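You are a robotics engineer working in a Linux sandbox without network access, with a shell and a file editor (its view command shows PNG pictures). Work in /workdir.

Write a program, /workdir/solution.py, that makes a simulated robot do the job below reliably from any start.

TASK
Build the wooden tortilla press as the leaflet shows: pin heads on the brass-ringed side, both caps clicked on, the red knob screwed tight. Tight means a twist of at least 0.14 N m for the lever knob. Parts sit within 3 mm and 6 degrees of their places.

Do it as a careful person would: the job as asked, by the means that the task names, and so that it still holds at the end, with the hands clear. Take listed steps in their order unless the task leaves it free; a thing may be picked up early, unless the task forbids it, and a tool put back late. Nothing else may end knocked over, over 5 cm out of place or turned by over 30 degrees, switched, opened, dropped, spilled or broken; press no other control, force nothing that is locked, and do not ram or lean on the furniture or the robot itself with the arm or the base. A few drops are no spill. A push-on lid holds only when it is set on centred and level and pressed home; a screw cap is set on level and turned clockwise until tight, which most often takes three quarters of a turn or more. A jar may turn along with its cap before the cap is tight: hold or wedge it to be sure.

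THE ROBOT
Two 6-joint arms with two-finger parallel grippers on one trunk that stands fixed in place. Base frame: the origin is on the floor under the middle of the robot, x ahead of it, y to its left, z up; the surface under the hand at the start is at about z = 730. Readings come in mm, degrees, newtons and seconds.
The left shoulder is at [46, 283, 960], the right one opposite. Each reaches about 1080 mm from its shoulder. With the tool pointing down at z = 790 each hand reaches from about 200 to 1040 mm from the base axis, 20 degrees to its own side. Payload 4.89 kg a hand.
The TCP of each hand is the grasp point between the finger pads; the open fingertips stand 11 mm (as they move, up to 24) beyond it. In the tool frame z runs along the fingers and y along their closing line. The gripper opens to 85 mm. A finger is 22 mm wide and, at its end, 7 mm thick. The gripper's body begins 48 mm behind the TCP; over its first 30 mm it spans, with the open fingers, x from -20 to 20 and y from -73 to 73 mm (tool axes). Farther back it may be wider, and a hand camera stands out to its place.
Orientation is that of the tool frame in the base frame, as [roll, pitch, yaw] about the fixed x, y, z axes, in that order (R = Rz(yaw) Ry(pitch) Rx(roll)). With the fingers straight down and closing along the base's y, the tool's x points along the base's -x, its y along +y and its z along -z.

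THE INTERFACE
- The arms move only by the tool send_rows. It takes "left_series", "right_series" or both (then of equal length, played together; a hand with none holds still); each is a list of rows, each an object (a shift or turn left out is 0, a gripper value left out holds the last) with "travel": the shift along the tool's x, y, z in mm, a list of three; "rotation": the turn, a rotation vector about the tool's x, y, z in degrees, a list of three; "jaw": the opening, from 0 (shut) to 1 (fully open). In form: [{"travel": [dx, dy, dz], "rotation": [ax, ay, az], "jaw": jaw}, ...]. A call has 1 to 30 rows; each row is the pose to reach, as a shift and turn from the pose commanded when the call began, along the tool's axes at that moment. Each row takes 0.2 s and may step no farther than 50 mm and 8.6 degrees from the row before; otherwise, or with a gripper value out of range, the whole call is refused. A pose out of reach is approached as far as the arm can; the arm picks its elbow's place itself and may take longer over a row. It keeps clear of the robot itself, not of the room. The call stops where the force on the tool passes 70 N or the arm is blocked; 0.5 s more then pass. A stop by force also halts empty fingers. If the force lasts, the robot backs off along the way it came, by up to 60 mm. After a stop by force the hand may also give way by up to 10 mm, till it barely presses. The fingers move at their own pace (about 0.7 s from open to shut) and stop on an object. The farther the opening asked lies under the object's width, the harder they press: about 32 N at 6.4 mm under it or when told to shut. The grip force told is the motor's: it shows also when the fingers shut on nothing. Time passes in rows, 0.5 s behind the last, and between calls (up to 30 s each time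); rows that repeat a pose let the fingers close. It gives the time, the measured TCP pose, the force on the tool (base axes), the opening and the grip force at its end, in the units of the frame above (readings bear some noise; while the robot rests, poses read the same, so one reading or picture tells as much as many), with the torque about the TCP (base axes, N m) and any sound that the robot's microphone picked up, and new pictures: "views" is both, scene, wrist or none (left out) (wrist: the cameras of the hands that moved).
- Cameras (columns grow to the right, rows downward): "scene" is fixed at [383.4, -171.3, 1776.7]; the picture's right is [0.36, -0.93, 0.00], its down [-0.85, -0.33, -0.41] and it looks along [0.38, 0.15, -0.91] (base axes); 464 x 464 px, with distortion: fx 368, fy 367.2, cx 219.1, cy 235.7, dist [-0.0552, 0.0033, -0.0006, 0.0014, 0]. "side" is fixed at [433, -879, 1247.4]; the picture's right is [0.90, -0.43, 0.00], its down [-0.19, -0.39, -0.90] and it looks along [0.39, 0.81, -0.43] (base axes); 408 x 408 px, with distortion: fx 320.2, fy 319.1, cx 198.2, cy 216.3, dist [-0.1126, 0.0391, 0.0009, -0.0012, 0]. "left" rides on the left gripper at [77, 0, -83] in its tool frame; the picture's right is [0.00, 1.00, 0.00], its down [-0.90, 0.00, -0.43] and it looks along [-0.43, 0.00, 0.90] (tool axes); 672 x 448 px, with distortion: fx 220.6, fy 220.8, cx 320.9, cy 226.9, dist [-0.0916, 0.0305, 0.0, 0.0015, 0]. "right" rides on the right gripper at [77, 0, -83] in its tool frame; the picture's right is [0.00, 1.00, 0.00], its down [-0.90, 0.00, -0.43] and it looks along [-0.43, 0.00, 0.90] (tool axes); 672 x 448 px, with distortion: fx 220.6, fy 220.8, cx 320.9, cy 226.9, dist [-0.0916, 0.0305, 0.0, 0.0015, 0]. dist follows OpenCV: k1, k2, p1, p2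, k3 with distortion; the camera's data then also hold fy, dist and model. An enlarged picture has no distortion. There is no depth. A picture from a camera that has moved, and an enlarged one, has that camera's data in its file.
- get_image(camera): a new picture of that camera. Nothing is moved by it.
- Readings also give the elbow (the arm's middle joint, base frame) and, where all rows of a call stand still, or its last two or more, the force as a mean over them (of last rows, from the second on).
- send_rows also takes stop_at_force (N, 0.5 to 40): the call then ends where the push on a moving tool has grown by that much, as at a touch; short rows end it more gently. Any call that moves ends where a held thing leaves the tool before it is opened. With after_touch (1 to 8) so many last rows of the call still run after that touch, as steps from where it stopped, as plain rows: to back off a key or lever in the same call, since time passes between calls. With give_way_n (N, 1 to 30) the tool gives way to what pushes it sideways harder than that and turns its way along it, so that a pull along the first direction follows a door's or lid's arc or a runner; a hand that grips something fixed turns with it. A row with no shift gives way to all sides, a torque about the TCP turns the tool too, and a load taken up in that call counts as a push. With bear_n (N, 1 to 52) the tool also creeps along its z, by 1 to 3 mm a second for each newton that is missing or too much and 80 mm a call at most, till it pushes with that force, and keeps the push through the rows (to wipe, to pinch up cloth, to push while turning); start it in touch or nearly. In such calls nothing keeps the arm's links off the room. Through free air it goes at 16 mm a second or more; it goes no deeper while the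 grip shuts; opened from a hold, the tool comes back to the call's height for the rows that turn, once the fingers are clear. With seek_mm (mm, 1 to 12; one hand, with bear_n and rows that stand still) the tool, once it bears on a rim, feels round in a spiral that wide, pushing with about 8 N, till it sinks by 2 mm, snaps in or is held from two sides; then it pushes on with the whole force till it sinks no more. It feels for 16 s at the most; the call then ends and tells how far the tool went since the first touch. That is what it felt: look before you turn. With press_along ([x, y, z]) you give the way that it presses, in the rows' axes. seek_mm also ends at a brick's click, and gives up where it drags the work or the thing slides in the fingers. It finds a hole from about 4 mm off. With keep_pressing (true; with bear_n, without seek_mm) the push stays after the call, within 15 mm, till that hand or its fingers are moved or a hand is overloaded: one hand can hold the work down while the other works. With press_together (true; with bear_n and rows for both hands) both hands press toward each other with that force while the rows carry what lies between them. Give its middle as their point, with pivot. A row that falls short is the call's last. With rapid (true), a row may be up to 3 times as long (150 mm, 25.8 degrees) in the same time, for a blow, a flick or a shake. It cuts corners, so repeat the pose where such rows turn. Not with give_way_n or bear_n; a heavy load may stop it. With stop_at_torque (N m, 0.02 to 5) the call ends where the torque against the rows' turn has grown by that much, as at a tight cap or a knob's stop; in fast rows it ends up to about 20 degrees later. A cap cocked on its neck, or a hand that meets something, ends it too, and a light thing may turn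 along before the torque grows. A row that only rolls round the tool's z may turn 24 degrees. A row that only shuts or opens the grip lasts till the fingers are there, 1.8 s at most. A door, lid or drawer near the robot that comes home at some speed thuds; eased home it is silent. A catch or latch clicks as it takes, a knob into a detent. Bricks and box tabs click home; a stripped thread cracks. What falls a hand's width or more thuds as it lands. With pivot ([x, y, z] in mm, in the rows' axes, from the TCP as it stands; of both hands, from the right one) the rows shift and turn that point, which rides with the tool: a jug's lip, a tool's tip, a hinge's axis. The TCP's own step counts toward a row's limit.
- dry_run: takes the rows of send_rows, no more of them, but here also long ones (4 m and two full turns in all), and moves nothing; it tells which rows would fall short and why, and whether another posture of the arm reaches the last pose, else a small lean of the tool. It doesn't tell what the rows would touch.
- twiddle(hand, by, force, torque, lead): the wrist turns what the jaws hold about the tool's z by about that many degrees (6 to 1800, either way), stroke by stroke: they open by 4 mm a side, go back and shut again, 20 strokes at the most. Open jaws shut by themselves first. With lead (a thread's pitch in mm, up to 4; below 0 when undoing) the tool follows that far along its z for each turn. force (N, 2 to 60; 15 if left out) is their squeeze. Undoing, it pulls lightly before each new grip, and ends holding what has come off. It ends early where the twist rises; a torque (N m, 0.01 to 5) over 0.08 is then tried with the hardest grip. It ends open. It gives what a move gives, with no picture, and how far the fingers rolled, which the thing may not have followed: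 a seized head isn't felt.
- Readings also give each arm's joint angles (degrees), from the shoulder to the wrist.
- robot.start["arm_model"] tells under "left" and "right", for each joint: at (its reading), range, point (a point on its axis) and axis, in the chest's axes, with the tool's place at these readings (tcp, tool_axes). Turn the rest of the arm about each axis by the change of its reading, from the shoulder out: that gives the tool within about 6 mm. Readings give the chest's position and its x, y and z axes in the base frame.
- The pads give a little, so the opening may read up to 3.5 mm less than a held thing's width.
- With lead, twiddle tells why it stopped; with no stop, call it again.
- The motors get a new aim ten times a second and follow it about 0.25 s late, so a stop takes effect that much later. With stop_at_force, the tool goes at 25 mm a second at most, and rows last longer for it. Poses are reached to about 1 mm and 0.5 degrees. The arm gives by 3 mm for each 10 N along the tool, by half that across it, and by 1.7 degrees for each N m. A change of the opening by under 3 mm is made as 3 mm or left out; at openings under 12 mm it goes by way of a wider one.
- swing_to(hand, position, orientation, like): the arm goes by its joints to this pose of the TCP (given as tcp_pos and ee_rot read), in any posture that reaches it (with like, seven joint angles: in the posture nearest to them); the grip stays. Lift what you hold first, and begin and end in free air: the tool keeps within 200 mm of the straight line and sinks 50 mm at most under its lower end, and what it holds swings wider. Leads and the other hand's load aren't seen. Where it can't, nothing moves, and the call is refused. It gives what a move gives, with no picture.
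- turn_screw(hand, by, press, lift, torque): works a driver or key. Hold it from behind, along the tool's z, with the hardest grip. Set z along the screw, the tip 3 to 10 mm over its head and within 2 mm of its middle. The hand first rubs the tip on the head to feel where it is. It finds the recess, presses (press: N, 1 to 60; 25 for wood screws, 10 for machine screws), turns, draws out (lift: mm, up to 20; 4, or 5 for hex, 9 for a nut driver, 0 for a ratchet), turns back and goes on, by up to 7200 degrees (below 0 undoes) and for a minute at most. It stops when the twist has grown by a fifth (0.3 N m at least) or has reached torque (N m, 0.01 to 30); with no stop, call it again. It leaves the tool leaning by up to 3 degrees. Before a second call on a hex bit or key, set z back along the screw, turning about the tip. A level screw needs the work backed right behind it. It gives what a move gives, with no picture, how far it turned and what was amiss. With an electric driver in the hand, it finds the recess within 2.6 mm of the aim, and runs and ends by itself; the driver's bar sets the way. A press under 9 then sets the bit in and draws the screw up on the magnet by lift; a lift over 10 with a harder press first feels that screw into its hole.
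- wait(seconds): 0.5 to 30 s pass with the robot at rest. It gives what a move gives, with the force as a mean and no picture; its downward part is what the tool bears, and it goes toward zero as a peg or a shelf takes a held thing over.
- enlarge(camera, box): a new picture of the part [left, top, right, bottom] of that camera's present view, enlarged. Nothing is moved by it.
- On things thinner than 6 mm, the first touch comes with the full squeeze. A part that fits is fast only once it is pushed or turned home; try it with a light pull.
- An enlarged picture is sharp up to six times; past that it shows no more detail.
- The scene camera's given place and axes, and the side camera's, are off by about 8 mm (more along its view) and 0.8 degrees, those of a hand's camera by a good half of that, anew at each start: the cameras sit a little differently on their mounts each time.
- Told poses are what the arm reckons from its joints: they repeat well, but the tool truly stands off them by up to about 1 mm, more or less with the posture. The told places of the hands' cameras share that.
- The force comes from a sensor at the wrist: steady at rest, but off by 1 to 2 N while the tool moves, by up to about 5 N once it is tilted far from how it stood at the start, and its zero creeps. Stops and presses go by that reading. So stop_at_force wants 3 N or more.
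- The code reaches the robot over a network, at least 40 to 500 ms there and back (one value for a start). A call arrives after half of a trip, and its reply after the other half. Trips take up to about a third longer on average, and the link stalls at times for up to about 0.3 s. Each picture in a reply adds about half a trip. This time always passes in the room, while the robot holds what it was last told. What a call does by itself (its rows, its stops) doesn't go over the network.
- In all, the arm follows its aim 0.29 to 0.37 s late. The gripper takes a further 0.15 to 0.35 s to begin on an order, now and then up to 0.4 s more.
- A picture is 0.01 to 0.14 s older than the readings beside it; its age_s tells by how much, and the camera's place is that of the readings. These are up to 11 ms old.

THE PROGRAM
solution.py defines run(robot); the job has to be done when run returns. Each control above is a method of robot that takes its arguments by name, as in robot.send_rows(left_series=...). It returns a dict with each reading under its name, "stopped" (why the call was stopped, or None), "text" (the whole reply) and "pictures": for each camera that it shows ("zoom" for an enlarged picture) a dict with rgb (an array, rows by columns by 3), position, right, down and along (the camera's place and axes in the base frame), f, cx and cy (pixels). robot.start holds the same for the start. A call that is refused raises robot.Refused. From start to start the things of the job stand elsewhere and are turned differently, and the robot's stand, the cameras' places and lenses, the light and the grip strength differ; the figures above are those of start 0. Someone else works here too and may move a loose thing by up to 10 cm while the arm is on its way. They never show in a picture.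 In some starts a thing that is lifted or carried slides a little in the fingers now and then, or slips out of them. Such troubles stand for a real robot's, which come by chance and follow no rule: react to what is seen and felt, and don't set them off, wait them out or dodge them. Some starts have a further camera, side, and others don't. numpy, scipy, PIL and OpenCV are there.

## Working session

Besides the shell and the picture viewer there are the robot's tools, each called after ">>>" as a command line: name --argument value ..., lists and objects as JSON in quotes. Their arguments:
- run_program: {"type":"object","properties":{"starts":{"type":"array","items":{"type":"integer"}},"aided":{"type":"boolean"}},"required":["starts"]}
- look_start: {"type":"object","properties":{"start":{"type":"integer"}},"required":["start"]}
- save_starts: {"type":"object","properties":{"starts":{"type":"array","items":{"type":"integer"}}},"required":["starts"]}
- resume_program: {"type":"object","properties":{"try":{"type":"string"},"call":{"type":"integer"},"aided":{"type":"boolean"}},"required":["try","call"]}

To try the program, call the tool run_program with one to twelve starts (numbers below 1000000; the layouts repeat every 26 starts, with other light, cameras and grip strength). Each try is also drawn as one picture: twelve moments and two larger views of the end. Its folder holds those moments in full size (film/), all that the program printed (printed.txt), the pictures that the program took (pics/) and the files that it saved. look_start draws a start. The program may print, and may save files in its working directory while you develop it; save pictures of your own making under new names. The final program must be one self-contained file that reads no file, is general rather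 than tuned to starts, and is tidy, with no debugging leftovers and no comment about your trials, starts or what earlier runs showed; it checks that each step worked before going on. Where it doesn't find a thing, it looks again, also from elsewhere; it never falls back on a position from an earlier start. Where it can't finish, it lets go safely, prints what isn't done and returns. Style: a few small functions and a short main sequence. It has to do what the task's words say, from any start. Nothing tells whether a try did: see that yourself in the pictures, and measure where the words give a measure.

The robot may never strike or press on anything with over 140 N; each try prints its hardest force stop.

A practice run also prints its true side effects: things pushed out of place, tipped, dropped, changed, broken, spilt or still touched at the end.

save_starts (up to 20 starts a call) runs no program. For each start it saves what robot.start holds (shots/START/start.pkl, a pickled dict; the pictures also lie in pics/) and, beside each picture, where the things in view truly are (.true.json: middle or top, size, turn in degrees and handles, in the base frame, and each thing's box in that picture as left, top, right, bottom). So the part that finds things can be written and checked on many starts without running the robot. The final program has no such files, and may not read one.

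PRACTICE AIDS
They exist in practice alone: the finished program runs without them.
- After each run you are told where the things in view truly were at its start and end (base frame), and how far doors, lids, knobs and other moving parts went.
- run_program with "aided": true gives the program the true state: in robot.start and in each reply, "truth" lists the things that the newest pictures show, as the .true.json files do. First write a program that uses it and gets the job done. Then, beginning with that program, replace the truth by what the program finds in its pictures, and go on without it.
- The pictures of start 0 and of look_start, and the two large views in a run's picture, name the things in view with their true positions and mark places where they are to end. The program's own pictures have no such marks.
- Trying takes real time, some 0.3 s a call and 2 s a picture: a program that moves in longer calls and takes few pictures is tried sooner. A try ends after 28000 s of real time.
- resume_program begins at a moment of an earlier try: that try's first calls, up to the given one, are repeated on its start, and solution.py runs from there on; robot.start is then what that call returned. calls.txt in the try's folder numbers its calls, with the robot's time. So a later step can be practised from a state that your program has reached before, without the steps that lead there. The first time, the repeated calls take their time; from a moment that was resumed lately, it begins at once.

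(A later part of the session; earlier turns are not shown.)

```bash
cd /workdir; cat src/20_vision.py src/30_arm.py
```

```text
# ---------------------------------------------------------------- pictures

CAMERA = pose((77, 0, -83)) @ turn(Y, -25.5) @ turn(Z, 90)
PICTURE = np.array([672, 448])
TRIALS = np.random.default_rng(0).uniform(-2, 2, (5000, 6))

Probe = namedtuple("Probe", "points slopes weights scale offsets strength places")


def lens(points, picture):
    """The pixels of points given in a camera's axes."""
    x, y = (points[:, :2] / points[:, 2:].clip(1)).T
    k1, k2, p1, p2, _ = picture.get("dist", [0] * 5)
    r2 = np.minimum(x * x + y * y, 9)
    k = 1 + k1 * r2 + k2 * r2 * r2
    return np.c_[(x * k + 2 * p1 * x * y + p2 * (r2 + 2 * x * x)) * picture["f"] + picture["cx"],
                 (y * k + p1 * (r2 + 2 * y * y) + 2 * p2 * x * y) * picture.get("fy", picture["f"]) + picture["cy"]]


def sample(image, pixels, border=cv2.BORDER_REPLICATE):
    return cv2.remap(image, pixels.astype(np.float32), None, cv2.INTER_LINEAR, borderMode=border)


class View:
    """A picture of a hand camera, with the tool's pose and the gripper that is in the way."""

    def __init__(self, picture, mount, opening):
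        axes = np.c_[picture["right"], picture["down"], picture["along"]]
        self.tool = pose(picture["position"], Rotation.from_matrix(axes).as_matrix()) @ inv(CAMERA)
        self.picture, self.mount = picture, mount
        self.gripper = Body(gripper(round(opening)), self.tool)
        self.logs = np.log(cv2.GaussianBlur(picture["rgb"].astype(np.float32), (0, 0), 0.7) + 20)
        light = self.logs.mean(2, keepdims=True)
        self.contrast = 2 * (self.logs - light) + 0.7 * light

    @property
    def camera(self):
        return self.tool @ self.mount.pose

    def pixels(self, points):
        return lens(at(inv(self.camera), points), self.picture)

    def shows(self, points, bodies):
        """Which points are in the picture and hidden by none of the bodies."""
        pixels, eye = self.pixels(points), self.camera[:3, 3]
        seen = ((pixels > 3) & (pixels < PICTURE - 4)).all(1)
        for body in bodies:
            back = inv(body.pose)
            seen[seen] = ~body.shape.hides(at(back, eye), at(back, points[seen]))
        return seen

    def edges(self, pixels, normals, reach):
        """Along each normal: the steps taken, the strength of an edge at each (0 to 1) and its exact place."""
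        step = 0.5 if reach < 10 else 1.0
        offsets = step * np.arange(-(reach // step) - 4, reach // step + 5)
        across = pixels[:, None] + offsets[:, None] * normals[:, None]
        aside = (normals[:, ::-1] * (2, -2))[:, None]
        profile = sum(sample(self.contrast, across + k * aside) for k in (-1, 0, 1)) / 3
        slope = np.linalg.norm(gaussian_filter1d(profile, 1, axis=1, order=1), axis=2) / step
        before, here, after = slope[:, :-2], slope[:, 1:-1], slope[:, 2:]
        fraction = (before - after) / np.minimum(2 * (before - 2 * here + after), -1e-9)
        return (offsets[1:-1], (here > before) * (here >= after) * here / (here + 0.05),
                offsets[1:-1] + step * fraction.clip(-1, 1))

    def probe(self, body, others, reach):
        """The edges within reach (mm) of points on a body's outline; None where it is out of sight.
        The slopes tell how a shift of a point moves it toward them; the scale is in pixels per mm."""
        eye = at(inv(body.pose), self.camera[:3, 3])
        scale = self.picture["f"] / max(np.linalg.norm(body.shape.centre - eye), 0.8 * body.shape.radius)
        points, ways, weights, lifted = body.shape.outline(eye, 6 / scale)
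        seen = self.shows(at(body.pose, lifted), [body, *others])
        if seen.sum() < 4:
            return None
        points, ways = at(body.pose, points[seen]), ways[seen] @ body.pose[:3, :3].T
        pixels = self.pixels(points)
        slopes = np.stack([self.pixels(points + 0.1 * axis) - pixels for axis in (X, Y, Z)], 2) / 0.1
        tangents = (slopes @ ways[..., None])[..., 0]
        lengths = np.linalg.norm(tangents, axis=1) + 1e-9
        normals = tangents[:, ::-1] * (1, -1) / lengths[:, None]
        offsets, strength, places = self.edges(pixels, normals, max(2.5, reach * scale))
        return Probe(points, (normals[:, None] @ slopes)[:, 0] / scale, weights[seen] * np.minimum(1, lengths / scale),
                     scale, offsets / scale, strength, places / scale)


def probes(sights, mover, frame, reach):
    """The probe of each sight, and how a nudge of the mover in the frame shifts its points."""
    for view, body, others in sights:
        probe = view.probe(body, others, reach)
        if probe:
            sign, axes = (-1, view.tool @ frame) if mover is view.mount else (1, frame)
            local = probe.slopes @ axes[:3, :3]
            yield probe, sign * np.c_[local, np.radians(np.cross(at(inv(axes), probe.points), local))]


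def scan(sights, mover, frame, tolerances):
    """The trial nudge that puts most of the outline near edges; a small one is preferred."""
    trials, scores = TRIALS * tolerances, -0.5 * (TRIALS ** 2).sum(1)
    for probe, rows in probes(sights, mover, frame, 2 + 1.5 * abs(trials).max()):
        step = probe.offsets[1] - probe.offsets[0]
        slack = np.hypot(0.06 * abs(trials).max(), 1 / probe.scale) / step
        near = np.max([np.roll(probe.strength, k, 1) * np.exp(-0.5 * (k / slack) ** 2)
                       for k in range(-int(2 * slack), int(2 * slack) + 1)], 0)
        index = ((trials @ rows.T - probe.offsets[0]) / step).round().astype(int).clip(0, len(probe.offsets) - 1)
        scores += near[np.arange(len(rows)), index] @ probe.weights
    return trials[scores.argmax()]


def adjust(sights, mover, frame, tolerances):
    """Fit the pose of a body, or of a camera's mount, to the edges in pictures.

    A sight is a view, a body and the bodies that may hide it. The tolerances are three shifts and
    three turns in the frame. Gives the share of the outline that lies on edges in the end,
    or a half where none of it is in sight.
    """
    start, prior = mover.pose, np.array(tolerances, float) ** -2
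    change, support = scan(sights, mover, frame, tolerances), 0.0
    for reach in (1.5, 1.2, 1, 0.7, 0.5, 0.5):
        mover.pose = frame @ nudge(change) @ inv(frame) @ start
        normal, push, hits, total = np.diag(prior), -prior * change, 0.5, 1.0
        for probe, rows in probes(sights, mover, frame, 2.5 * reach):
            width = max(reach, 1 / probe.scale)
            best = np.arange(len(rows)), (probe.strength * np.exp(-(probe.offsets / width) ** 2 / 4)).argmax(1)
            misses, strength = probe.places[best], probe.strength[best]
            trust = probe.weights * strength / (1 + (misses / 0.6 / width) ** 2) / (0.12 + (1.2 / probe.scale) ** 2)
            normal, push = normal + rows.T @ (rows * trust[:, None]), push + rows.T @ (trust * misses)
            hits += probe.weights @ ((strength > 0.25) & (abs(misses) < 0.25 + 0.9 / probe.scale))
            total += probe.weights.sum()
        change, support = change + np.linalg.solve(normal, push), hits / total
    mover.pose = frame @ nudge(change) @ inv(frame) @ start
    return support
# ---------------------------------------------------------------- arms

SHOULDER = np.array([60.0, 420.0, 960.0])
UPPER_ARM, FOREARM, OFFSET, WRIST_LINK, TOOL_LENGTH = 425.0, 392.0, 134.0, 100.0, 242.0
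MIRROR = np.diag([1.0, -1.0, 1.0, 1.0])


def cross(a, b):
    return np.array([a[1] * b[2] - a[2] * b[1], a[2] * b[0] - a[0] * b[2], a[0] * b[1] - a[1] * b[0]])


def joints(side, T):
    """The six joint angles that put the tool at a pose, or None."""
    T = T if side == "left" else MIRROR @ T @ MIRROR
    x, z = T[:3, 0], T[:3, 2]
    wrist = T[:3, 3] - TOOL_LENGTH * z - SHOULDER
    swing = np.arctan2(wrist[1], wrist[0]) + np.arcsin(min(1, OFFSET / np.hypot(*wrist[:2])))
    ahead = np.array([np.cos(swing), np.sin(swing), 0])
    across = cross(Z, ahead)
    link = unit(cross(z, across) + 1e-9)
    out, up = (wrist - WRIST_LINK * link) @ ahead, wrist[2] - WRIST_LINK * link[2]
    cosine = (out ** 2 + up ** 2 - UPPER_ARM ** 2 - FOREARM ** 2) / (2 * UPPER_ARM * FOREARM)
    if abs(cosine) > 1:
        return None
    elbow = np.arccos(cosine)
    shoulder = np.arctan2(out, up) - np.arctan2(FOREARM * np.sin(elbow), UPPER_ARM + FOREARM * cosine)
    return np.degrees([swing, shoulder, elbow, np.arctan2(link @ ahead, link[2]), np.arcsin(z @ across),
                       np.arctan2(cross(link, x) @ z, -link @ x)])


def links(side, angles):
    """The poses of the forearm, of the wrist's two housings and of the tool at these joint angles."""
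    swing, shoulder, elbow, pitch, bend, roll = np.radians(angles)
    ahead = np.array([np.cos(swing), np.sin(swing), 0])
    across = cross(Z, ahead)
    upper, fore, link = (np.sin(a) * ahead + np.cos(a) * Z for a in (shoulder, shoulder + elbow, pitch))
    axis = np.sin(bend) * across + np.cos(bend) * cross(across, link)
    end = SHOULDER + UPPER_ARM * upper + FOREARM * fore
    knee = end - OFFSET * across
    frames = [(end, across, -fore), (end, fore, -across), (knee, across, link),
              (knee + WRIST_LINK * link + TOOL_LENGTH * axis, np.sin(roll) * cross(axis, link) - np.cos(roll) * link, axis)]
    poses = [pose(point, np.array([x, cross(z, x), z]).T) for point, x, z in frames]
    return poses if side == "left" else [MIRROR @ T @ MIRROR for T in poses]


def arm_shapes(side, T, opening):
    """The posed shapes of the gripper and, where the pose is in reach, of the arm behind it."""
    angles = joints(side, T)
    arm = [] if angles is None else zip((TUBE, HOUSING, HOUSING), links(side, angles))
    return [(gripper(round(opening)), T), (WRIST, T), *arm]


def strain(side, T):
    """How awkward a pose is for the arm; infinite where it is out of reach."""
    angles = joints(side, T) if T[2, 2] < -0.5 else None
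    if angles is None or angles[2] < 18 or abs(angles[5]) > 168:
        return np.inf
    return (max(0, 48 - angles[2]) / 15) ** 2 + (max(0, abs(angles[5]) - 120) / 30) ** 2 + (T[2, 1] / 0.3) ** 2


def within_reach(side, T):
    """The pose, drawn toward the shoulder as far as it takes to keep the elbow bent."""
    way = 5 * unit((SHOULDER * (1, SIDES[side], 1) - T[:3, 3]) * (1, 1, 0))
    for _ in range(30):
        angles = joints(side, T)
        if angles is not None and angles[2] > 14:
            break
        T = shifted(T, way)
    return T


def line(A, B, step=25.0):
    """Poses along the straight way from A to B."""
    distance, angle = gap(A, B)
    count = int(max(distance / step, angle / 5)) + 1
    return [A @ nudge(twist(inv(A) @ B) * k / count) for k in range(1, count + 1)]


class Hand:
    """An arm with its gripper and camera, the part that it holds and the plan by which it took that part."""

    def __init__(self, robot, side):
        self.robot, self.side, self.mount = robot, side, Body(None, CAMERA)
        self.part = self.plan = None
        self.read(robot.start)

    def read(self, reply, aim=None):
        """Take in a reply. The pose aimed at is kept where it was reached, as it bears no noise."""
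        told = pose(reply[f"{self.side}_tcp_pos"],
                    Rotation.from_euler("xyz", reply[f"{self.side}_ee_rot"], degrees=True).as_matrix())
        self.pose = told if aim is None or reply["stopped"] or max(gap(told, aim)) > 2 else aim
        self.opening = float(np.clip(reply[f"{self.side}_grip_width"], 0, 85))
        return reply

    def leave(self, carrier=None):
        """Hand the held part over to another carrier, or to none."""
        part, self.part = self.part, None
        part.ride(carrier)
        return part

    def rows(self, path, opening=None):
        jaw = {} if opening is None else {"jaw": min(1.0, opening / 85)}
        steps = [twist(inv(self.pose) @ T) for T in path]
        return {f"{self.side}_series": [{"travel": v[:3].tolist(), "rotation": v[3:].tolist(), **jaw} for v in steps]}

    def follow(self, path, opening=None, **options):
        """Go through the poses. Tells whether a touch that was asked for ended the way."""
        for i in range(0, len(path), 30):
            aim = path[:i + 30][-1]
            reply = self.read(self.robot.send_rows(**self.rows(path[i:i + 30], opening), **options), aim)
            if self.part and (self.opening < 8 or "left the tool" in reply["text"]):
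                self.part.doubts += 2
                raise Trouble(f"the {self.leave().name} slipped out of the fingers")
            if reply["stopped"] and "stop_at_force" in options:
                return True
            if reply["stopped"] or gap(self.pose, aim)[0] > 20:
                raise Trouble(f"the {self.side} hand was held up on its way")
        return False

    def move(self, goal, step=25.0, **options):
        return self.follow(line(self.pose, goal, step), **options)

    def bring(self, goal, step=25.0, **options):
        """Move the held part straight to a pose."""
        return self.move(goal @ inv(self.part.offset), step, **options)

    def roll(self, angle, **options):
        """Turn about the tool's axis until the last joint stands at an angle, clockwise being positive."""
        needed = angle + SIDES[self.side] * joints(self.side, self.pose)[5]
        self.follow([self.pose @ turn(Z, a) for a in np.linspace(0, needed, 18)[1:]], **options)

    def jaws(self, opening):
        self.follow([self.pose] * 3, opening)

    def look(self, points, widest=0.7):
        """A picture taken at rest, enlarged to what holds the points."""
        pixels = lens(at(inv(self.pose @ self.mount.pose), points), self.robot.start["pictures"][self.side])
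        low, high = pixels.min(0).clip(0, PICTURE), pixels.max(0).clip(0, PICTURE)
        half = PICTURE / 2 * np.clip(1.15 * ((high - low) / PICTURE).max(), 1 / 6, widest)
        middle = np.clip((low + high) / 2, half, PICTURE - half)
        frame = np.r_[middle - half, middle + half].round().astype(int).tolist()
        self.robot.wait(seconds=0.5)
        view = View(self.robot.enlarge(camera=self.side, box=frame)["pictures"]["zoom"], self.mount, self.opening)
        self.pose = view.tool
        return view
```

```bash
cd /workdir; cat src/40_plan.py src/42_measure.py
```

```text
# ---------------------------------------------------------------- planning

MARGIN = 12.0


class Cell:
    """The robot and what it knows of the table."""

    def __init__(self, robot):
        self.robot, self.parts = robot, kit()
        self.hands = [Hand(robot, side) for side in SIDES]
        self.base = self.parts[0]
        self.clutter, self.edge, self.top = np.zeros((0, 3)), None, None

    def other(self, hand):
        return self.hands[hand is self.hands[0]]

    def before(self, part):
        return self.parts[self.parts.index(part) - 1]

    def bodies(self, *left_out):
        """The parts whose places are known."""
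        return [part for part in self.parts if part.pose is not None and part not in left_out]

    def holds(self, points):
        """Whether all the points lie over the table's top."""
        rows, columns = ((points[:, :2] - GRID[0, 0]) / STEP).astype(int).clip(0, np.subtract(self.top.shape, 1)).T
        return self.top[rows, columns].all()

    def fallen(self, part):
        """Whether a loose part, or its twin, may lie otherwise than it was set out."""
        return part.loose and sum(twin.doubts for twin in self.parts if twin.kind is part.kind) >= 2

    def able(self, part):
        """The hands that can fit a part: pins come from the brass side, caps from the other."""
        brass = self.hands[int(self.base.pose[1, 0] > 0)]
        return [brass] if part.kind is PIN else [self.other(brass)] if part.kind is CAP else self.hands

    def clearance(self, shapes, bodies, limit=MARGIN):
        """How near the posed shapes come to the bodies or to other things on the table."""
        for shape, T in shapes:
            for body in bodies:
                limit = apart(shape, T, body.shape, body.pose, limit)
            near = self.clutter[(abs(self.clutter - at(T, shape.centre)) < shape.radius + limit).all(1)]
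            limit = shape.distance(at(inv(T), near), limit)
        return limit


def lowest(shapes):
    return min(at(T, shape.corners)[:, 2].min() for shape, T in shapes) - TABLE


def hover(part):
    """The way up from a grip to where the camera takes in the part."""
    return min(40 + part.shape.radius / 2, 105) * Z


def reach_cost(hand, T, way):
    return max(strain(hand.side, shifted(T, shift)) for shift in (0, way, way * (1, 1, 0) + max(way[2], 110) * Z))


def stances(cell, holds, poses, way, bodies, spare=LET_GO):
    """For each hand and grip that work on a part at one of the poses: the cost, and that pose.
    The hand comes and goes along the way."""
    found = {}
    for hand, grip in holds:
        best = np.inf
        for cost, i in sorted((reach_cost(hand, P @ grip.pose, way), i) for i, P in enumerate(poses)):
            if cost >= best:
                break
            T, wide = poses[i] @ grip.pose, grip.width + spare
            shapes = [s for k in (0, 0.3, 0.6, 1) for s in arm_shapes(hand.side, shifted(T, k * way), wide)]
            if lowest(shapes[:1]) < 1 or lowest(shapes[1:5]) < 8:
                continue
            room = cell.clearance(shapes, bodies)
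            cost += 0.03 * (MARGIN - room) ** 2 if room > 1 else np.inf
            if cost < best:
                best, found[hand, grip] = cost, (cost + grip.cost / 2, poses[i])
    return found


def picks(cell, part, where, holds):
    return stances(cell, holds, [where @ spin for spin in part.kind.spins], hover(part), cell.bodies(part), SPARE)


def seat_options(cell, part):
    """The holds that may take a part to its seat, its poses there and the way back from it."""
    holds = list(product(cell.able(part), [grip for grip in part.kind.grips if grip.cost < ROUGH]))
    return holds, [part.home @ spin for spin in part.kind.spins], part.run * part.home[:3, 2]


def seats(cell, part, bodies):
    return stances(cell, *seat_options(cell, part), bodies)


Plan = namedtuple("Plan", "cost hand grip source goal")


def best_plan(sources, goals):
    """The cheapest hold that works at both ends, or None."""
    return min((Plan(sources[hold][0] + goals[hold][0], *hold, sources[hold][1], goals[hold][1])
                for hold in sources if hold in goals), key=lambda plan: plan.cost, default=None)


def free_spots(cell, part, keep_free):
    """Poses on the table where a part has room, the nearest first, each with its cost.
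    They are upright, except that a part on its head goes onto its side first."""
    rest = part.kind.rests[int(len(part.kind.rests) > 2 and part.pose[2, 2] < -0.5)]
    spots = [shifted(T, (x, y, 0)) for T in part.kind.lying(rest, 30)
             for x in np.arange(cell.edge + 50, 1000, 40) for y in range(-520, 441, 40)]
    for spot in sorted(spots, key=lambda T: np.linalg.norm(T[:2, 3] - part.pose[:2, 3])):
        corners = at(spot, part.shape.corners)
        if cell.holds(corners - (20, 0, 0)):
            room = cell.clearance([(part.shape, spot)], [*cell.bodies(part), *keep_free], 40)
            if room > 15:
                yield spot, 0.005 * (40 - room) ** 2 + gap(spot, part.pose)[0] / 100


def relay_plan(cell, part, goals, keep_free=()):
    """A plan that shifts a part to a spot from which it can go to its seat, or else to a handier one; or None."""
    sources = picks(cell, part, part.pose, product(cell.hands, part.kind.grips))
    sources = dict(sorted(sources.items(), key=lambda item: item[1][0])[:12])
    plans, leading_on = [], 0
    for spot, cost in free_spots(cell, part, keep_free) if sources else ():
        plan = best_plan(sources, picks(cell, part, spot, sources))
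        if plan:
            onward = best_plan(picks(cell, part, spot, goals), goals)
            leading_on += onward is not None
            cost += onward.cost if onward else 100 + 5 * cost + gap(spot, cell.base.pose)[0] / 10
            plans.append(plan._replace(cost=plan.cost + cost))
        if leading_on > 25:
            break
    return min(plans, key=lambda plan: plan.cost, default=None)


def sweep(start, goal):
    """The room that the base needs to slide from one pose to another."""
    return [Body(BASE.shape, T) for T in line(start, goal, 15)] if max(gap(start, goal)) > 1 else []


def in_the_way(cell, bodies):
    return [part for part in cell.parts if part.loose
            and any(apart(part.shape, part.pose, body.shape, body.pose, 22) < 22 for body in bodies)]


def building_cost(cell, limit):
    """How awkward all the fitting is with the base where it stands; it stops counting at the limit."""
    total = 0.0
    for part in [part for part in cell.parts[::-1] if part.loose]:
        holds, poses, way = seat_options(cell, part)
        total += min(reach_cost(hand, T @ grip.pose, way) + grip.cost / 2 for hand, grip in holds for T in poses)
        if total > limit:
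            break
    return total


def building_site(cell):
    """The pose of the base that best trades an easy reach against the work of sliding it there."""
    base, start = cell.base, cell.base.pose
    best = (np.inf, start)
    moves = product(range(-160, 81, 20), range(-120, 121, 30), range(-24, 25, 12))
    for cost, x, y, yaw in sorted((np.hypot(np.hypot(x, y), 2 * yaw) / 40 + bool(x or y or yaw), x, y, yaw)
                                  for x, y, yaw in moves):
        base.pose = shifted(start @ turn(Z, yaw), (x, y, 0))
        ends = at(base.pose, [(0, -125, 0), (0, 137, 0)])[:, 0] - cell.edge
        if cost < best[0] and ends[0] > -20 and ends[1] > 15 and cell.clearance([(base.shape, base.pose)], []) >= MARGIN:
            cost += building_cost(cell, best[0] - cost)
            if cost < best[0]:
                best = min(best, (cost + 2 * len(in_the_way(cell, sweep(start, base.pose))), base.pose),
                           key=lambda option: option[0])
    base.pose = start
    return best[1]


def route(cell, hand, goal, opening, level):
    """Poses up to a level, across and down to the goal, and by how much that way is tighter than its ends."""
    def shapes(T):
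        return arm_shapes(hand.side, T, opening) + ([(hand.part.shape, T @ hand.part.offset)] if hand.part else [])

    def raised(T):
        return within_reach(hand.side, shifted(T, max(0, level - lowest(shapes(T))) * Z))

    ends = [joints(hand.side, raised(T)) for T in (hand.pose, goal)]
    if ends[0] is None or ends[1] is None:
        return np.inf, None
    count = int(max(gap(hand.pose, goal)[0] / 25, abs(ends[1] - ends[0]).sum() / 8)) + 1
    across = [raised(links(hand.side, angles)[-1]) for angles in np.linspace(*ends, count + 1)]
    path = [T for A, B in zip([hand.pose] + across, across + [goal]) if max(gap(A, B)) > 0.01 for T in line(A, B, 35)]
    if any(joints(hand.side, T) is None for T in path[1:]):
        return np.inf, None
    other = cell.other(hand)
    bodies = cell.bodies(hand.part) + [Body(*posed) for posed in arm_shapes(other.side, other.pose, other.opening)]
    rooms = [cell.clearance(shapes(T), bodies) for T in [hand.pose, *path]]
    loss = min(rooms[0], rooms[-1]) - min(rooms)
    return loss if loss < 1 or min(rooms) > 4 else np.inf, path


def travel(cell, hand, goal, opening=None):
    """Take the hand to a pose by a clear way: a load low over the table, an empty hand above everything."""
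    best = (np.inf, None)
    for level in (25, 50, 80, 110, 145, 180, 230) if hand.part else (160, 130, 100, 70, 40, 200, 260):
        if best[0] >= 1:
            best = min(best, route(cell, hand, goal, hand.opening if opening is None else opening, level), key=first)
    if best[0] == np.inf:
        raise Trouble(f"no clear way for the {hand.side} hand")
    hand.follow(best[1], opening)


def park(cell, hand):
    travel(cell, hand, pose((500, 430 * SIDES[hand.side], 1020)) @ tool(180))
# ---------------------------------------------------------------- measuring

def calibrate(cell, hand):
    """Find how the camera sits on the hand, from where it sees the finger pads."""
    for tilt in (30, 10, 45):
        travel(cell, hand, pose((640, 360 * SIDES[hand.side] - 60, 1030)) @ tool(180, tilt))
        sights = []
        for opening in (30, 85):
            hand.jaws(opening)
            view = hand.look(at(hand.pose, list(product((-25, 25), (-58, 58), (-35, 35)))))
            pads, solids = Shape([pad(s, hand.opening) for s in (-1, 1)]), view.gripper.shape.solids
            sights.append((view, Body(pads, view.tool), [Body(Shape(solids[2:4] + solids[5:]), view.tool)]))
        if adjust(sights, hand.mount, CAMERA, (5, 5, 6, 0.4, 0.4, 0.4)) > 0.75:
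            return
        hand.mount.pose = CAMERA
    raise Trouble(f"the {hand.side} camera could not be calibrated")


def sight(cell, view, part):
    return view, part, [view.gripper, *cell.bodies(part)]


def load(cell, part):
    """A part and all that rides on it."""
    return [body for body in cell.bodies() if body is part or body.rides_on(part)]


def fit(cell, view, part, start, mm, degrees, alone=False):
    """Fit a part, alone or with its load, from a pose that may be so far off. Gives the support and the pose.
    The height of a big part on the table is left free, to take up the arm's own error."""
    part.pose, height, lean = start, 0.5, 0.05
    if part.big and part.carrier is None:
        part.pose, height, lean = (start, 3, 2.5) if start[2, 2] < 0.998 else (levelled(start, TABLE), 1.5, lean)
    sights = [sight(cell, view, body) for body in ([part] if alone else load(cell, part))]
    return adjust(sights, part, pose(at(part.pose, part.shape.centre)), (mm, mm, height, lean, lean, degrees)), part.pose


def in_sight(cell, view, part):
    """How much of a part's outline the view shows."""
    probe = view.probe(*sight(cell, view, part)[1:], 1)
    return probe.weights.sum() if probe else 0


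def fit_held(cell, view, hand):
    """Fit the part between the pads; it may have slid down, and a long one along and askew. Gives the support."""
    part, start, normal = hand.part, hand.part.pose, hand.pose[:3, 1]
    level = unit(np.cross(normal, Z))
    frame = pose(at(hand.pose, (0, 0, fingertip(hand.opening) - 11)), np.c_[level, normal, np.cross(level, normal)])
    slid = 3 if part.big or part.kind is BLOCK else 0.5, 0.3, 3, 0.5, 0.3 if part.kind in (CAP, KNOB) else 2.5, 0.5
    fits = []
    for tolerances, doubt in (((0.5, 0.3, 0.5, 0.5, 0.3, 0.5), 0.0), (slid, 0.02)):
        part.pose = start
        fits.append((adjust([sight(cell, view, part)], part, frame, tolerances) - doubt, part.pose))
    support, part.pose = max(fits, key=first)
    return support


def around(part, margin):
    return at(part.pose, part.shape.corners + margin * np.sign(part.shape.corners - part.shape.centre))


def stud_support(hand, lever_pose):
    """How well a close look bears out a stud on the lever at this pose."""
    stud, centre = Body(STUD, lever_pose), at(lever_pose, STUD.centre)
    view = hand.look(centre[None])
    return adjust([(view, stud, [view.gripper])], stud, pose(centre), (0.7, 0.7, 0.5, 0.05, 0.05, 0.05))


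def tumbles(part):
    """The poses in which a fallen part may lie at its place: on any side, and a big one also leaning."""
    centre, floor = at(part.pose, part.shape.centre), lowest([(part.shape, part.pose)])
    if part.big:
        leans = [turn((np.cos(a), np.sin(a), 0), lean) for a in np.arange(8) * np.pi / 4 for lean in (9, 18, 27)]
        poses = [T @ lean for T in flips(part, levelled(part.pose, TABLE)) for lean in [UPRIGHT, *leans]]
    else:
        poses = [T for rest in part.kind.rests for T in part.kind.lying(rest, 15)]
    return [shifted(T, np.r_[(centre - at(T, part.shape.centre))[:2], floor - lowest([(part.shape, T)])])
            for T in poses]


def measure(cell, hand, part, anyhow=False):
    """Look at a part from close by and correct its pose; a fitted one is measured with the whole press."""
    view = hand.look(around(part, 12 if part.carrier is None and not anyhow else 40 if part.big else 25))
    part = part if part.carrier is None else cell.base
    start, fits = part.pose, []
    starts = flips(part, start) if part.kind is PIN or load(cell, part) == [cell.base] else [start]
    for option in tumbles(part) if anyhow else starts:
        option = fit(cell, view, part, option, 9 if part.big else 5, 5)[1] if anyhow else option
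        support, T = fit(cell, view, part, option, 4, 3)
        fits.append(((support - 0.5) * in_sight(cell, view, part), support, T))
    _, support, T = max(fits, key=first)
    part.pose = T if support > 0.6 else start
    if support <= 0.6:
        part.doubts += 1
        raise Trouble(f"the {part.name} is not where it was")
    if part.kind is LEVER and stud_support(hand, T) < stud_support(hand, flips(part, T)[1]):
        fit(cell, view, part, flips(part, T)[1], 2, 0.5)
    return view


def go_above(cell, part):
    """Take the handier hand to where its camera looks down on a part. Gives that hand."""
    above = pose(at(part.pose, part.shape.centre) + (-60, 0, 180 if part.big else 130)) @ tool(180, 10)
    hand = min(cell.hands, key=lambda hand: min(strain(hand.side, above), 50) + gap(hand.pose, above)[0] / 100)
    park(cell, cell.other(hand))
    travel(cell, hand, within_reach(hand.side, above), 85)
    return hand


def inspect(cell):
    """Measure the press from above, and how the lid and the lever lie on it."""
    view = measure(cell, go_above(cell, cell.base), cell.base)
    for part in load(cell, cell.base):
        if part.big:
            start = part.pose if part is cell.base else levelled(part.pose, part.home[2, 3])
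            fit(cell, view, part, start, 2, 1, alone=True)


def aim(cell, hand, seat):
    """Bring the held part by eye before its seat. Gives the seat's pose."""
    part, base = hand.part, cell.base
    size = 30 if part.kind in (PIN, CAP) else 80
    for _ in range(4):
        region = at(part.host.pose @ seat, list(product((-size, size), (-size, size), (0,))))
        view = hand.look(np.vstack([region, around(part, 0)]), 1.0 if part.big else 0.7)
        if fit_held(cell, view, hand) < 0.62 or gap(inv(part.offset), hand.plan.grip.pose)[1] > 7:
            raise Trouble(f"the {part.name} has shifted in the fingers")
        if fit(cell, view, base, base.pose, 1.5, 0.5)[0] < 0.4:
            raise Trouble("the base is not where it was")
        if part.host is not base:
            fit(cell, view, part.host, part.host.pose, 0.7, 0.2)
        wanted = part.host.pose @ seat @ pose((0, 0, part.run))
        distance, angle = gap(part.pose, wanted)
        hand.bring(wanted)
        if distance < 1.5 and angle < 1:
            break
    return part.host.pose @ seat
```

```bash
cd /workdir; cat src/45_find.py src/70_job.py
```

```text
# ---------------------------------------------------------------- finding

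STEP = 2.5
GRID = np.stack(np.meshgrid(np.arange(520, 1250, STEP), np.arange(-720, 560, STEP), indexing="ij"), 2)
GREEN, BROWN, YELLOW, RED, BLACK, STEEL, SEEN = range(7)
LOOKS = {BASE: (BROWN, 28), LID: (BROWN, 22), LEVER: (YELLOW, 15), BLOCK: (YELLOW, 9),
         KNOB: (RED, 22), CAP: (BLACK, 11), PIN: (STEEL, 6)}


def overhead(view, image, height=0.0):
    """What an image of the view holds for each cell of the table, at a height over it."""
    points = np.c_[GRID.reshape(-1, 2), np.full(GRID.size // 2, TABLE + height)]
    return sample(image, view.pixels(points).reshape(GRID.shape), cv2.BORDER_CONSTANT)


def silhouette(view, bodies, grow):
    mask = np.zeros(PICTURE[::-1], np.uint8)
    for body in bodies:
        for solid in body.shape.solids:
            pixels = view.pixels(at(body.pose, solid.corners)).clip(-9999, 9999).round().astype(np.int32)
            cv2.fillConvexPoly(mask, cv2.convexHull(pixels), 1)
    return cv2.dilate(mask, np.ones((2 * grow + 1,) * 2, np.uint8)) > 0


def colours(view):
    """For each pixel, which of the colours it has. The table's green sets the white balance."""
    seen = ~silhouette(view, [view.gripper], 6)
    middle = (abs(GRID[..., 0] - 830) < 150) & (abs(GRID[..., 1] + 100) < 480)
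    middle &= overhead(view, seen.astype(np.float32)) > 0.99
    rgb = cv2.GaussianBlur(view.picture["rgb"].astype(np.float32), (0, 0), 0.6) + 1
    tints = overhead(view, rgb / rgb[..., 1:2])[middle]
    rgb *= (0.76, 1, 0.89) / np.median(tints[tints[:, 0] <= np.median(tints[:, 0])], axis=0)
    hue, rich, _ = cv2.split(cv2.cvtColor(rgb, cv2.COLOR_RGB2HSV))
    hue = (hue + 60) % 360 - 60
    change = np.log((rgb + 10) / (cv2.medianBlur(rgb.clip(0, 255).astype(np.uint8), 41) + 10.0))
    lighter, tinted = change.mean(2), abs(change[..., 0] - change[..., 1])
    odd = (np.maximum(lighter, 0) / 0.12 + tinted / 0.09 - 0.6).clip(0, 1) * (rich < 0.2)
    dark = ((-0.18 - lighter) / 0.2).clip(0, 1) * (rich < 0.25) * (tinted / 0.06).clip(0, 1)
    maps = [(abs(hue - 150) < 45) * (rich > 0.06) * (1 - odd), (abs(hue - 17) < 14) * (rich > 0.25),
            (abs(hue - 61) < 30) * (rich > 0.14), (abs(hue + 4) < 15) * (rich > 0.4), dark, odd, seen]
    return (np.dstack(maps) * seen[..., None]).astype(np.float32)


def footprint(shape, T, grow=0):
    """The cells that a shape covers, around the place under its middle."""
    half = int(shape.radius / STEP) + 7
    mask = np.zeros((2 * half + 1,) * 2, np.uint8)
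    for solid in shape.solids:
        cells = at(T, solid.corners)[:, 1::-1] - at(T, shape.centre)[1::-1]
        cv2.fillConvexPoly(mask, cv2.convexHull(((cells / STEP + half) * 16).astype(np.int32)), 1, shift=4)
    return cv2.dilate(mask, np.ones((2 * grow + 1,) * 2, np.uint8)).astype(np.float32)


def candidates(cell, part, maps, level):
    """Places where a patch of the part's colour and form lies on the table, or at a level over it on the wood
    of the press: (score, pose), best first."""
    colour, height = LOOKS[part.kind]
    known = [body for body in cell.bodies(part) if not level or LOOKS[body.kind][0] != BROWN]
    total = sum(overhead(view, image * ~silhouette(view, known, 3)[..., None], level + height) for view, image in maps)
    own, ground, seen = total[..., colour] * cell.top, total[..., BROWN if level else GREEN], total[..., SEEN]
    small = colour in (RED, BLACK, STEEL)
    inside = np.minimum(1.3 * own / (seen + 0.3), 0.9) if small else (own - ground) / (own + ground + 0.1)
    outside = (3 * ground - 2 * seen if small else ground - 2 * own) / (seen + 0.3)
    poses, scores = part.kind.lying(part.kind.rests[0], 4 if part.big else 5), []
    for T in poses:
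        body, ring = footprint(part.shape, T), footprint(part.shape, T, 5) - footprint(part.shape, T, 2)
        scores.append(cv2.filter2D(inside, -1, body / body.sum()) + cv2.filter2D(outside, -1, 0.4 * ring / ring.sum()))
    best, which, found = np.max(scores, 0) * cell.top, np.argmax(scores, 0), []
    for _ in range(3):
        spot = np.unravel_index(best.argmax(), best.shape)
        T = poses[which[spot]]
        found.append((best[spot], shifted(T, np.r_[GRID[spot] - at(T, part.shape.centre)[:2], level])))
        best[np.linalg.norm(GRID - GRID[spot], axis=2) < 0.5 * part.shape.radius + 10] = 0
    return found


def chart_table(cell, maps):
    """Find the table's top and its near edge."""
    green = sum(overhead(view, image[..., GREEN]) for view, image in maps) > 0.5
    green = cv2.morphologyEx(green.astype(np.uint8), cv2.MORPH_OPEN, np.ones((3, 3), np.uint8)) > 0
    rows = np.flatnonzero(green.sum(1) * STEP > 450)
    if not len(rows):
        raise Trouble("the table is not in sight")
    columns = np.flatnonzero(green[rows[0]:rows[0] + 120].sum(0) * STEP > 80)
    cell.edge, cell.top = GRID[rows[0], 0, 0], np.zeros(green.shape, bool)
    cell.top[rows[0] + 1:, columns[0] + 8:columns[-1] - 7] = True


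def chart_clutter(cell, maps):
    """Put walls of points around what is neither table nor part: low around small things, else high."""
    total = sum(overhead(view, image * ~silhouette(view, cell.bodies(), 6)[..., None]) for view, image in maps)
    strange = cell.top & (total[..., GREEN] < 0.5) & (total[..., SEEN] > 0.9)
    strange = cv2.morphologyEx(strange.astype(np.uint8), cv2.MORPH_OPEN, np.ones((2, 2), np.uint8))
    strange = cv2.morphologyEx(strange, cv2.MORPH_CLOSE, np.ones((13, 13), np.uint8))
    walls = [np.zeros((0, 3))]
    for contour in cv2.findContours(strange, cv2.RETR_EXTERNAL, cv2.CHAIN_APPROX_NONE)[0]:
        area, rim = cv2.contourArea(contour) * STEP ** 2, GRID[contour[::3, 0, 1], contour[::3, 0, 0]]
        if area > 500 and rim[:, 0].max() > cell.edge + 50:
            walls += [np.c_[rim, np.full(len(rim), TABLE + z)] for z in range(4, 300 if area > 3000 else 30, 12)]
    cell.clutter = np.vstack(walls)


def flips(part, T):
    """A pose of the part and, where that looks much the same, the pose end for end."""
    middle = pose(at(T, part.shape.centre))
    return [T, middle @ turn(Z, 180) @ inv(middle) @ T] if part.kind in (BASE, LEVER, PIN) else [T]


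def locate(cell, part, maps):
    """Set the pose of a part that has none to what best suits the views, if anything does."""
    fallen = cell.fallen(part)
    best, levels = (0.9 if fallen else 1.3, None), (0, 28, 50) if fallen and not part.big else (0,)
    for score, T in sorted((found for level in levels for found in candidates(cell, part, maps, level)),
                           key=first, reverse=True):
        for start in flips(part, T)[:1 if part.kind is PIN else 2] if score + 1 > best[0] else []:
            part.pose = start
            shown = sorted(((in_sight(cell, view, part), view) for view, _ in maps), key=first, reverse=True)
            fits = [fit(cell, view, part, start, 4, 3) for amount, view in shown[:2] if amount] or [(0, None)]
            best = max(best, (score + np.mean([support for support, _ in fits]), max(fits, key=first)[1]), key=first)
    part.pose = best[1]


def survey(cell, wanted):
    """Look over the table and find the wanted parts; look again from elsewhere for those that are missing."""
    maps = []
    for x, azimuth in ((720, 180), (780, 140), (760, 220)):
        for hand, ys in zip(cell.hands, ((200, -40), (-260, -480))):
            for y in ys if hand.part is None else ():
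                travel(cell, hand, pose((x, y, 1050)) @ tool(azimuth, -10), 85)
                view = hand.look(np.array(list(product((x - 100, x + 330), (y - 230, y + 230), (TABLE,)))))
                maps.append((view, colours(view)))
            park(cell, hand)
        chart_table(cell, maps)
        for part in wanted:
            part.pose = None
        for part in sorted(wanted, key=lambda part: list(LOOKS).index(part.kind)):
            locate(cell, part, maps)
        if all(part.pose is not None for part in wanted):
            return maps
    raise Trouble("not found: " + ", ".join(part.name for part in wanted if part.pose is None))
# ---------------------------------------------------------------- handling

SEARCH = [(0, 0), (1.4, 0), (-1.4, 0), (0, 1.4), (0, -1.4), (2.8, 0), (-2.8, 0), (0, 2.8), (0, -2.8)]
TIGHT = 0.2


def take(cell, plan, part):
    """Grip a part after a second look. Tells whether it did: the part may lie otherwise than planned."""
    hand, grip = plan.hand, plan.grip
    park(cell, cell.other(hand))
    part.pose = plan.source
    travel(cell, hand, shifted(part.pose @ grip.pose, hover(part)), grip.width + SPARE)
    measure(cell, hand, part)
    if max(gap(plan.source, part.pose)) > 15:
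        return False
    goal = part.pose @ grip.pose
    hand.move(shifted(goal, hover(part)))
    if hand.move(goal, 5, stop_at_force=8):
        if gap(hand.pose, goal)[0] > 4:
            raise Trouble(f"something is in the way at the {part.name}")
        hand.move(shifted(hand.pose, 2 * Z))
    hand.jaws(0)
    if abs(hand.opening - grip.width) > 4:
        part.ride(part.carrier if part.big else None)
        raise Trouble(f"the fingers missed the {part.name}")
    hand.part, hand.plan, part.carrier, part.offset = part, plan._replace(source=part.pose), hand, inv(grip.pose)
    return True


def release(hand, way, carrier=None):
    """Open the fingers and draw back along the way; a held part is left to its new carrier."""
    if hand.part:
        hand.leave(carrier)
    hand.jaws(hand.opening + LET_GO)
    hand.move(shifted(hand.pose, way))


def set_down(cell, hand, spot):
    part, goal = hand.part, spot @ hand.plan.grip.pose
    travel(cell, hand, shifted(goal, (35 if part.big else 20) * Z))
    hand.move(shifted(goal, -0.5 * Z), 2.5, stop_at_force=12)
    part.pose = spot
    release(hand, hover(part))


def shift(cell, part, goals, keep_free=()):
    """Move a part to a better spot; where it cannot be gripped, move its nearest neighbour away instead."""
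    plan = relay_plan(cell, part, goals, keep_free)
    for other in sorted((p for p in cell.parts if p.loose and p is not part),
                        key=lambda p: apart(p.shape, p.pose, part.shape, part.pose, 200))[:2]:
        if plan is None:
            part, plan = other, relay_plan(cell, other, seats(cell, other, []), [*keep_free, Body(other.shape, other.pose)])
    if plan is None:
        raise Trouble("a part is out of reach")
    if take(cell, plan, part):
        set_down(cell, plan.hand, plan.goal)


def fetch(cell, part):
    """Bring a part before its seat. Gives the hand and the seat, turned as that hand holds it."""
    goals = seats(cell, part, cell.bodies(part))
    for _ in range(6):
        plan = best_plan(picks(cell, part, part.pose, goals), goals)
        if plan is None:
            shift(cell, part, goals)
        elif take(cell, plan, part):
            seat = inv(part.host.pose) @ plan.goal
            travel(cell, plan.hand, plan.goal @ pose((0, 0, part.run)) @ plan.grip.pose)
            return plan.hand, seat
    raise Trouble(f"the {part.name} could not be fetched")


def way_in(part, far):
    """The part's poses on its way to a height over its seat. A tongue sways as it enters its fork."""
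    sway = [(3.5 * np.sin(k * np.pi / 4), -2, 37 - 0.4 * k) for k in range(33)] + [(0, 0, 14)]
    stations = [pose(point) for point in ((0, 0, part.run), *(sway if part.big else ()), (0, 0, far))]
    return [T for A, B in zip(stations, stations[1:]) for T in line(A, B, 2.6)]


def push_in(cell, hand, seat, force, near, far):
    """Line the held part up and push it in, to end between two heights over its seat.
    Where it is blocked before, try again a little to one side. Tells whether it met something."""
    part, before = hand.part, pose((0, 0, hand.part.run))
    for x, y in SEARCH:
        goal = aim(cell, hand, seat) @ pose((x, y, 0))
        hand.bring(goal @ before)
        met = hand.follow([goal @ T @ inv(part.offset) for T in way_in(part, far)], stop_at_force=force)
        if (inv(goal) @ part.pose)[2, 3] < near:
            return met
        hand.bring(goal @ before, 8)
        hand.bring(part.host.pose @ seat @ before)
    raise Trouble(f"the {part.name} does not go in")


def back_out(hand, why):
    hand.bring(hand.part.pose @ pose((0, 0, hand.part.run)), 8)
    raise Trouble(f"the {hand.part.name} {why}")


def take_fitted(cell, part, grips):
    """Grip a part that is to stay on the press. Gives the hand."""
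    options = picks(cell, part, part.pose, product(cell.hands, grips))
    plan = best_plan(options, options)
    if plan is None or not take(cell, plan, part):
        raise Trouble(f"the {part.name} is out of reach")
    plan.hand.leave(part.host)
    return plan.hand


def true_up(cell, part):
    """Shift the lid or the lever on the press until it lies straight at its seat."""
    for _ in range(3):
        if (abs(twist(inv(part.home) @ part.pose))[[0, 1, 5]] < (1.5, 1.0, 0.7)).all():
            return
        hand = take_fitted(cell, part, part.kind.grips)
        hand.move(part.home @ inv(part.pose) @ hand.pose)
        part.pose = part.home
        release(hand, hover(part))
        inspect(cell)


def slide_base(cell):
    """Slide the base to where the hands can do all the fitting, after clearing its way."""
    base, start, site = cell.base, cell.base.pose, building_site(cell)
    room = sweep(start, site)
    for part in in_the_way(cell, room):
        base.pose = site
        goals = seats(cell, part, [])
        base.pose = start
        shift(cell, part, goals, room)
    holds = list(product(cell.hands, BASE.grips))
    plan = room and best_plan(picks(cell, base, start, holds), picks(cell, base, site, holds))
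    if plan and take(cell, plan, base):
        plan.hand.bring(site, 8, stop_at_force=20)
        release(plan.hand, hover(base))


def take_stock(cell):
    """Find the base and the loose parts, and get the base ready."""
    maps = survey(cell, [part for part in cell.parts if part.carrier is None])
    for part in filter(cell.fallen, cell.parts):
        measure(cell, go_above(cell, part), part, anyhow=True)
    chart_clutter(cell, maps)
    slide_base(cell)
    inspect(cell)


# ---------------------------------------------------------------- the leaflet's steps

def lay_on(cell, part):
    hand, seat = fetch(cell, part)
    if not push_in(cell, hand, seat, 14, 6, -9):
        back_out(hand, "finds nothing to rest on")
    part.pose = part.host.pose @ seat
    release(hand, hover(part), part.host)


def push_pin(cell, pin):
    true_up(cell, cell.before(pin))
    hand, seat = fetch(cell, pin)
    push_in(cell, hand, seat, 5, 4, -3)
    pin.pose = cell.base.pose @ seat
    release(hand, 40 * pin.pose[:3, 2], cell.base)


def back_pin(cell, hand, pin):
    """Set the shut fingertips against the head of a pin."""
    grip = min((pin.home @ spin @ PIN.grips[0].pose for spin in PIN.spins), key=lambda T: strain(hand.side, T))
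    outward, corners = pin.home[:3, 2], (pad(1, 0).corners * (1, 0, 1)) @ grip[:3, :3].T
    touch = pose(at(pin.home, (0, 0, 16)) - corners[(corners @ outward).argmin()], grip[:3, :3])
    travel(cell, hand, shifted(touch, 15 * outward), 0)
    hand.move(shifted(touch, -2 * outward), 1, stop_at_force=3)


def click_cap(cell, cap):
    hand, seat = fetch(cell, cap)
    helper = cell.other(hand)
    back_pin(cell, helper, cell.before(cap))
    push_in(cell, hand, seat, 6, 5, 1)
    outward = cap.home[:3, 2]
    steps = np.linspace(0.8, 20, 25)[:, None] * outward
    reply = cell.robot.send_rows(**hand.rows([shifted(hand.pose, -step) for step in steps]),
                                 **helper.rows([shifted(helper.pose, step) for step in steps]), stop_at_force=30)
    hand.read(reply), helper.read(reply)
    helper.move(shifted(helper.pose, -20 * outward))
    if "snap" not in reply["text"]:
        back_out(hand, "did not click on")
    cap.pose = cell.base.pose @ seat
    release(hand, 40 * outward, cell.base)


def start_knob(cell, knob):
    """Set the knob on its stud and give it a first turn under a light push."""
    hand, _ = fetch(cell, knob)
    hand.roll(-160)
    seat = knob.seat @ turn(Z, heading((inv(knob.host.pose) @ knob.pose)[:3, 0]))
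    push_in(cell, hand, seat, 5, 8, 0)
    hand.roll(160, bear_n=6)
    knob.pose = shifted(knob.home, 5 * Z)
    release(hand, hover(knob), knob.host)


def tighten(cell, knob):
    """Screw the knob down until it is tight, with the lever held straight in its fork."""
    hand, lever = take_fitted(cell, knob, KNOB.grips[:1]), knob.host
    place = at(lever.home @ knob.seat, KNOB.grips[0].pose[:3, 3] + Z)
    for _ in range(8):
        hand.move(pose(place, hand.pose[:3, :3]), 2, stop_at_force=8)
        text = hand.read(cell.robot.twiddle(hand=hand.side, by=720, force=15, torque=TIGHT, lead=1.0))["text"]
        if "shut on nothing" in text:
            knob.ride(None)
            knob.doubts += 2
            raise Trouble("the knob fell off")
        if "torque asked" in text:
            hand.move(shifted(hand.pose, hover(knob)))
            knob.pose = knob.home
            inspect(cell)
            return true_up(cell, lever)
    raise Trouble("the knob does not get tight")


STEPS = {LID: lay_on, BLOCK: lay_on, LEVER: lay_on, PIN: push_pin, CAP: click_cap, KNOB: start_knob}


def build(cell):
    for hand in cell.hands:
        if hand.mount.pose is CAMERA:
            calibrate(cell, hand)
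    take_stock(cell)
    for part in cell.parts:
        if part.loose:
            STEPS[part.kind](cell, part)
            inspect(cell)
    tighten(cell, cell.parts[-1])


def let_go(cell):
    """Put back what is held, and take the hands clear of the work."""
    for hand in sorted(cell.hands, key=lambda hand: hand.part is not None):
        with suppress(Trouble, cell.robot.Refused):
            if hand.part:
                set_down(cell, hand, hand.plan.source)
        with suppress(Trouble, cell.robot.Refused):
            if hand.part:
                hand.move(shifted(hand.pose, -200 * Z), 5, stop_at_force=12)
                hand.leave()
            hand.jaws(hand.opening + LET_GO)
            park(cell, hand)


def run(robot):
    cell = Cell(robot)
    for _ in range(12):
        try:
            build(cell)
            return
        except (Trouble, robot.Refused) as trouble:
            print("Setback:", trouble)
        finally:
            let_go(cell)
    print("Not done:", *[f"fitting the {part.name}," for part in cell.parts if part.loose], "tightening the knob")
```

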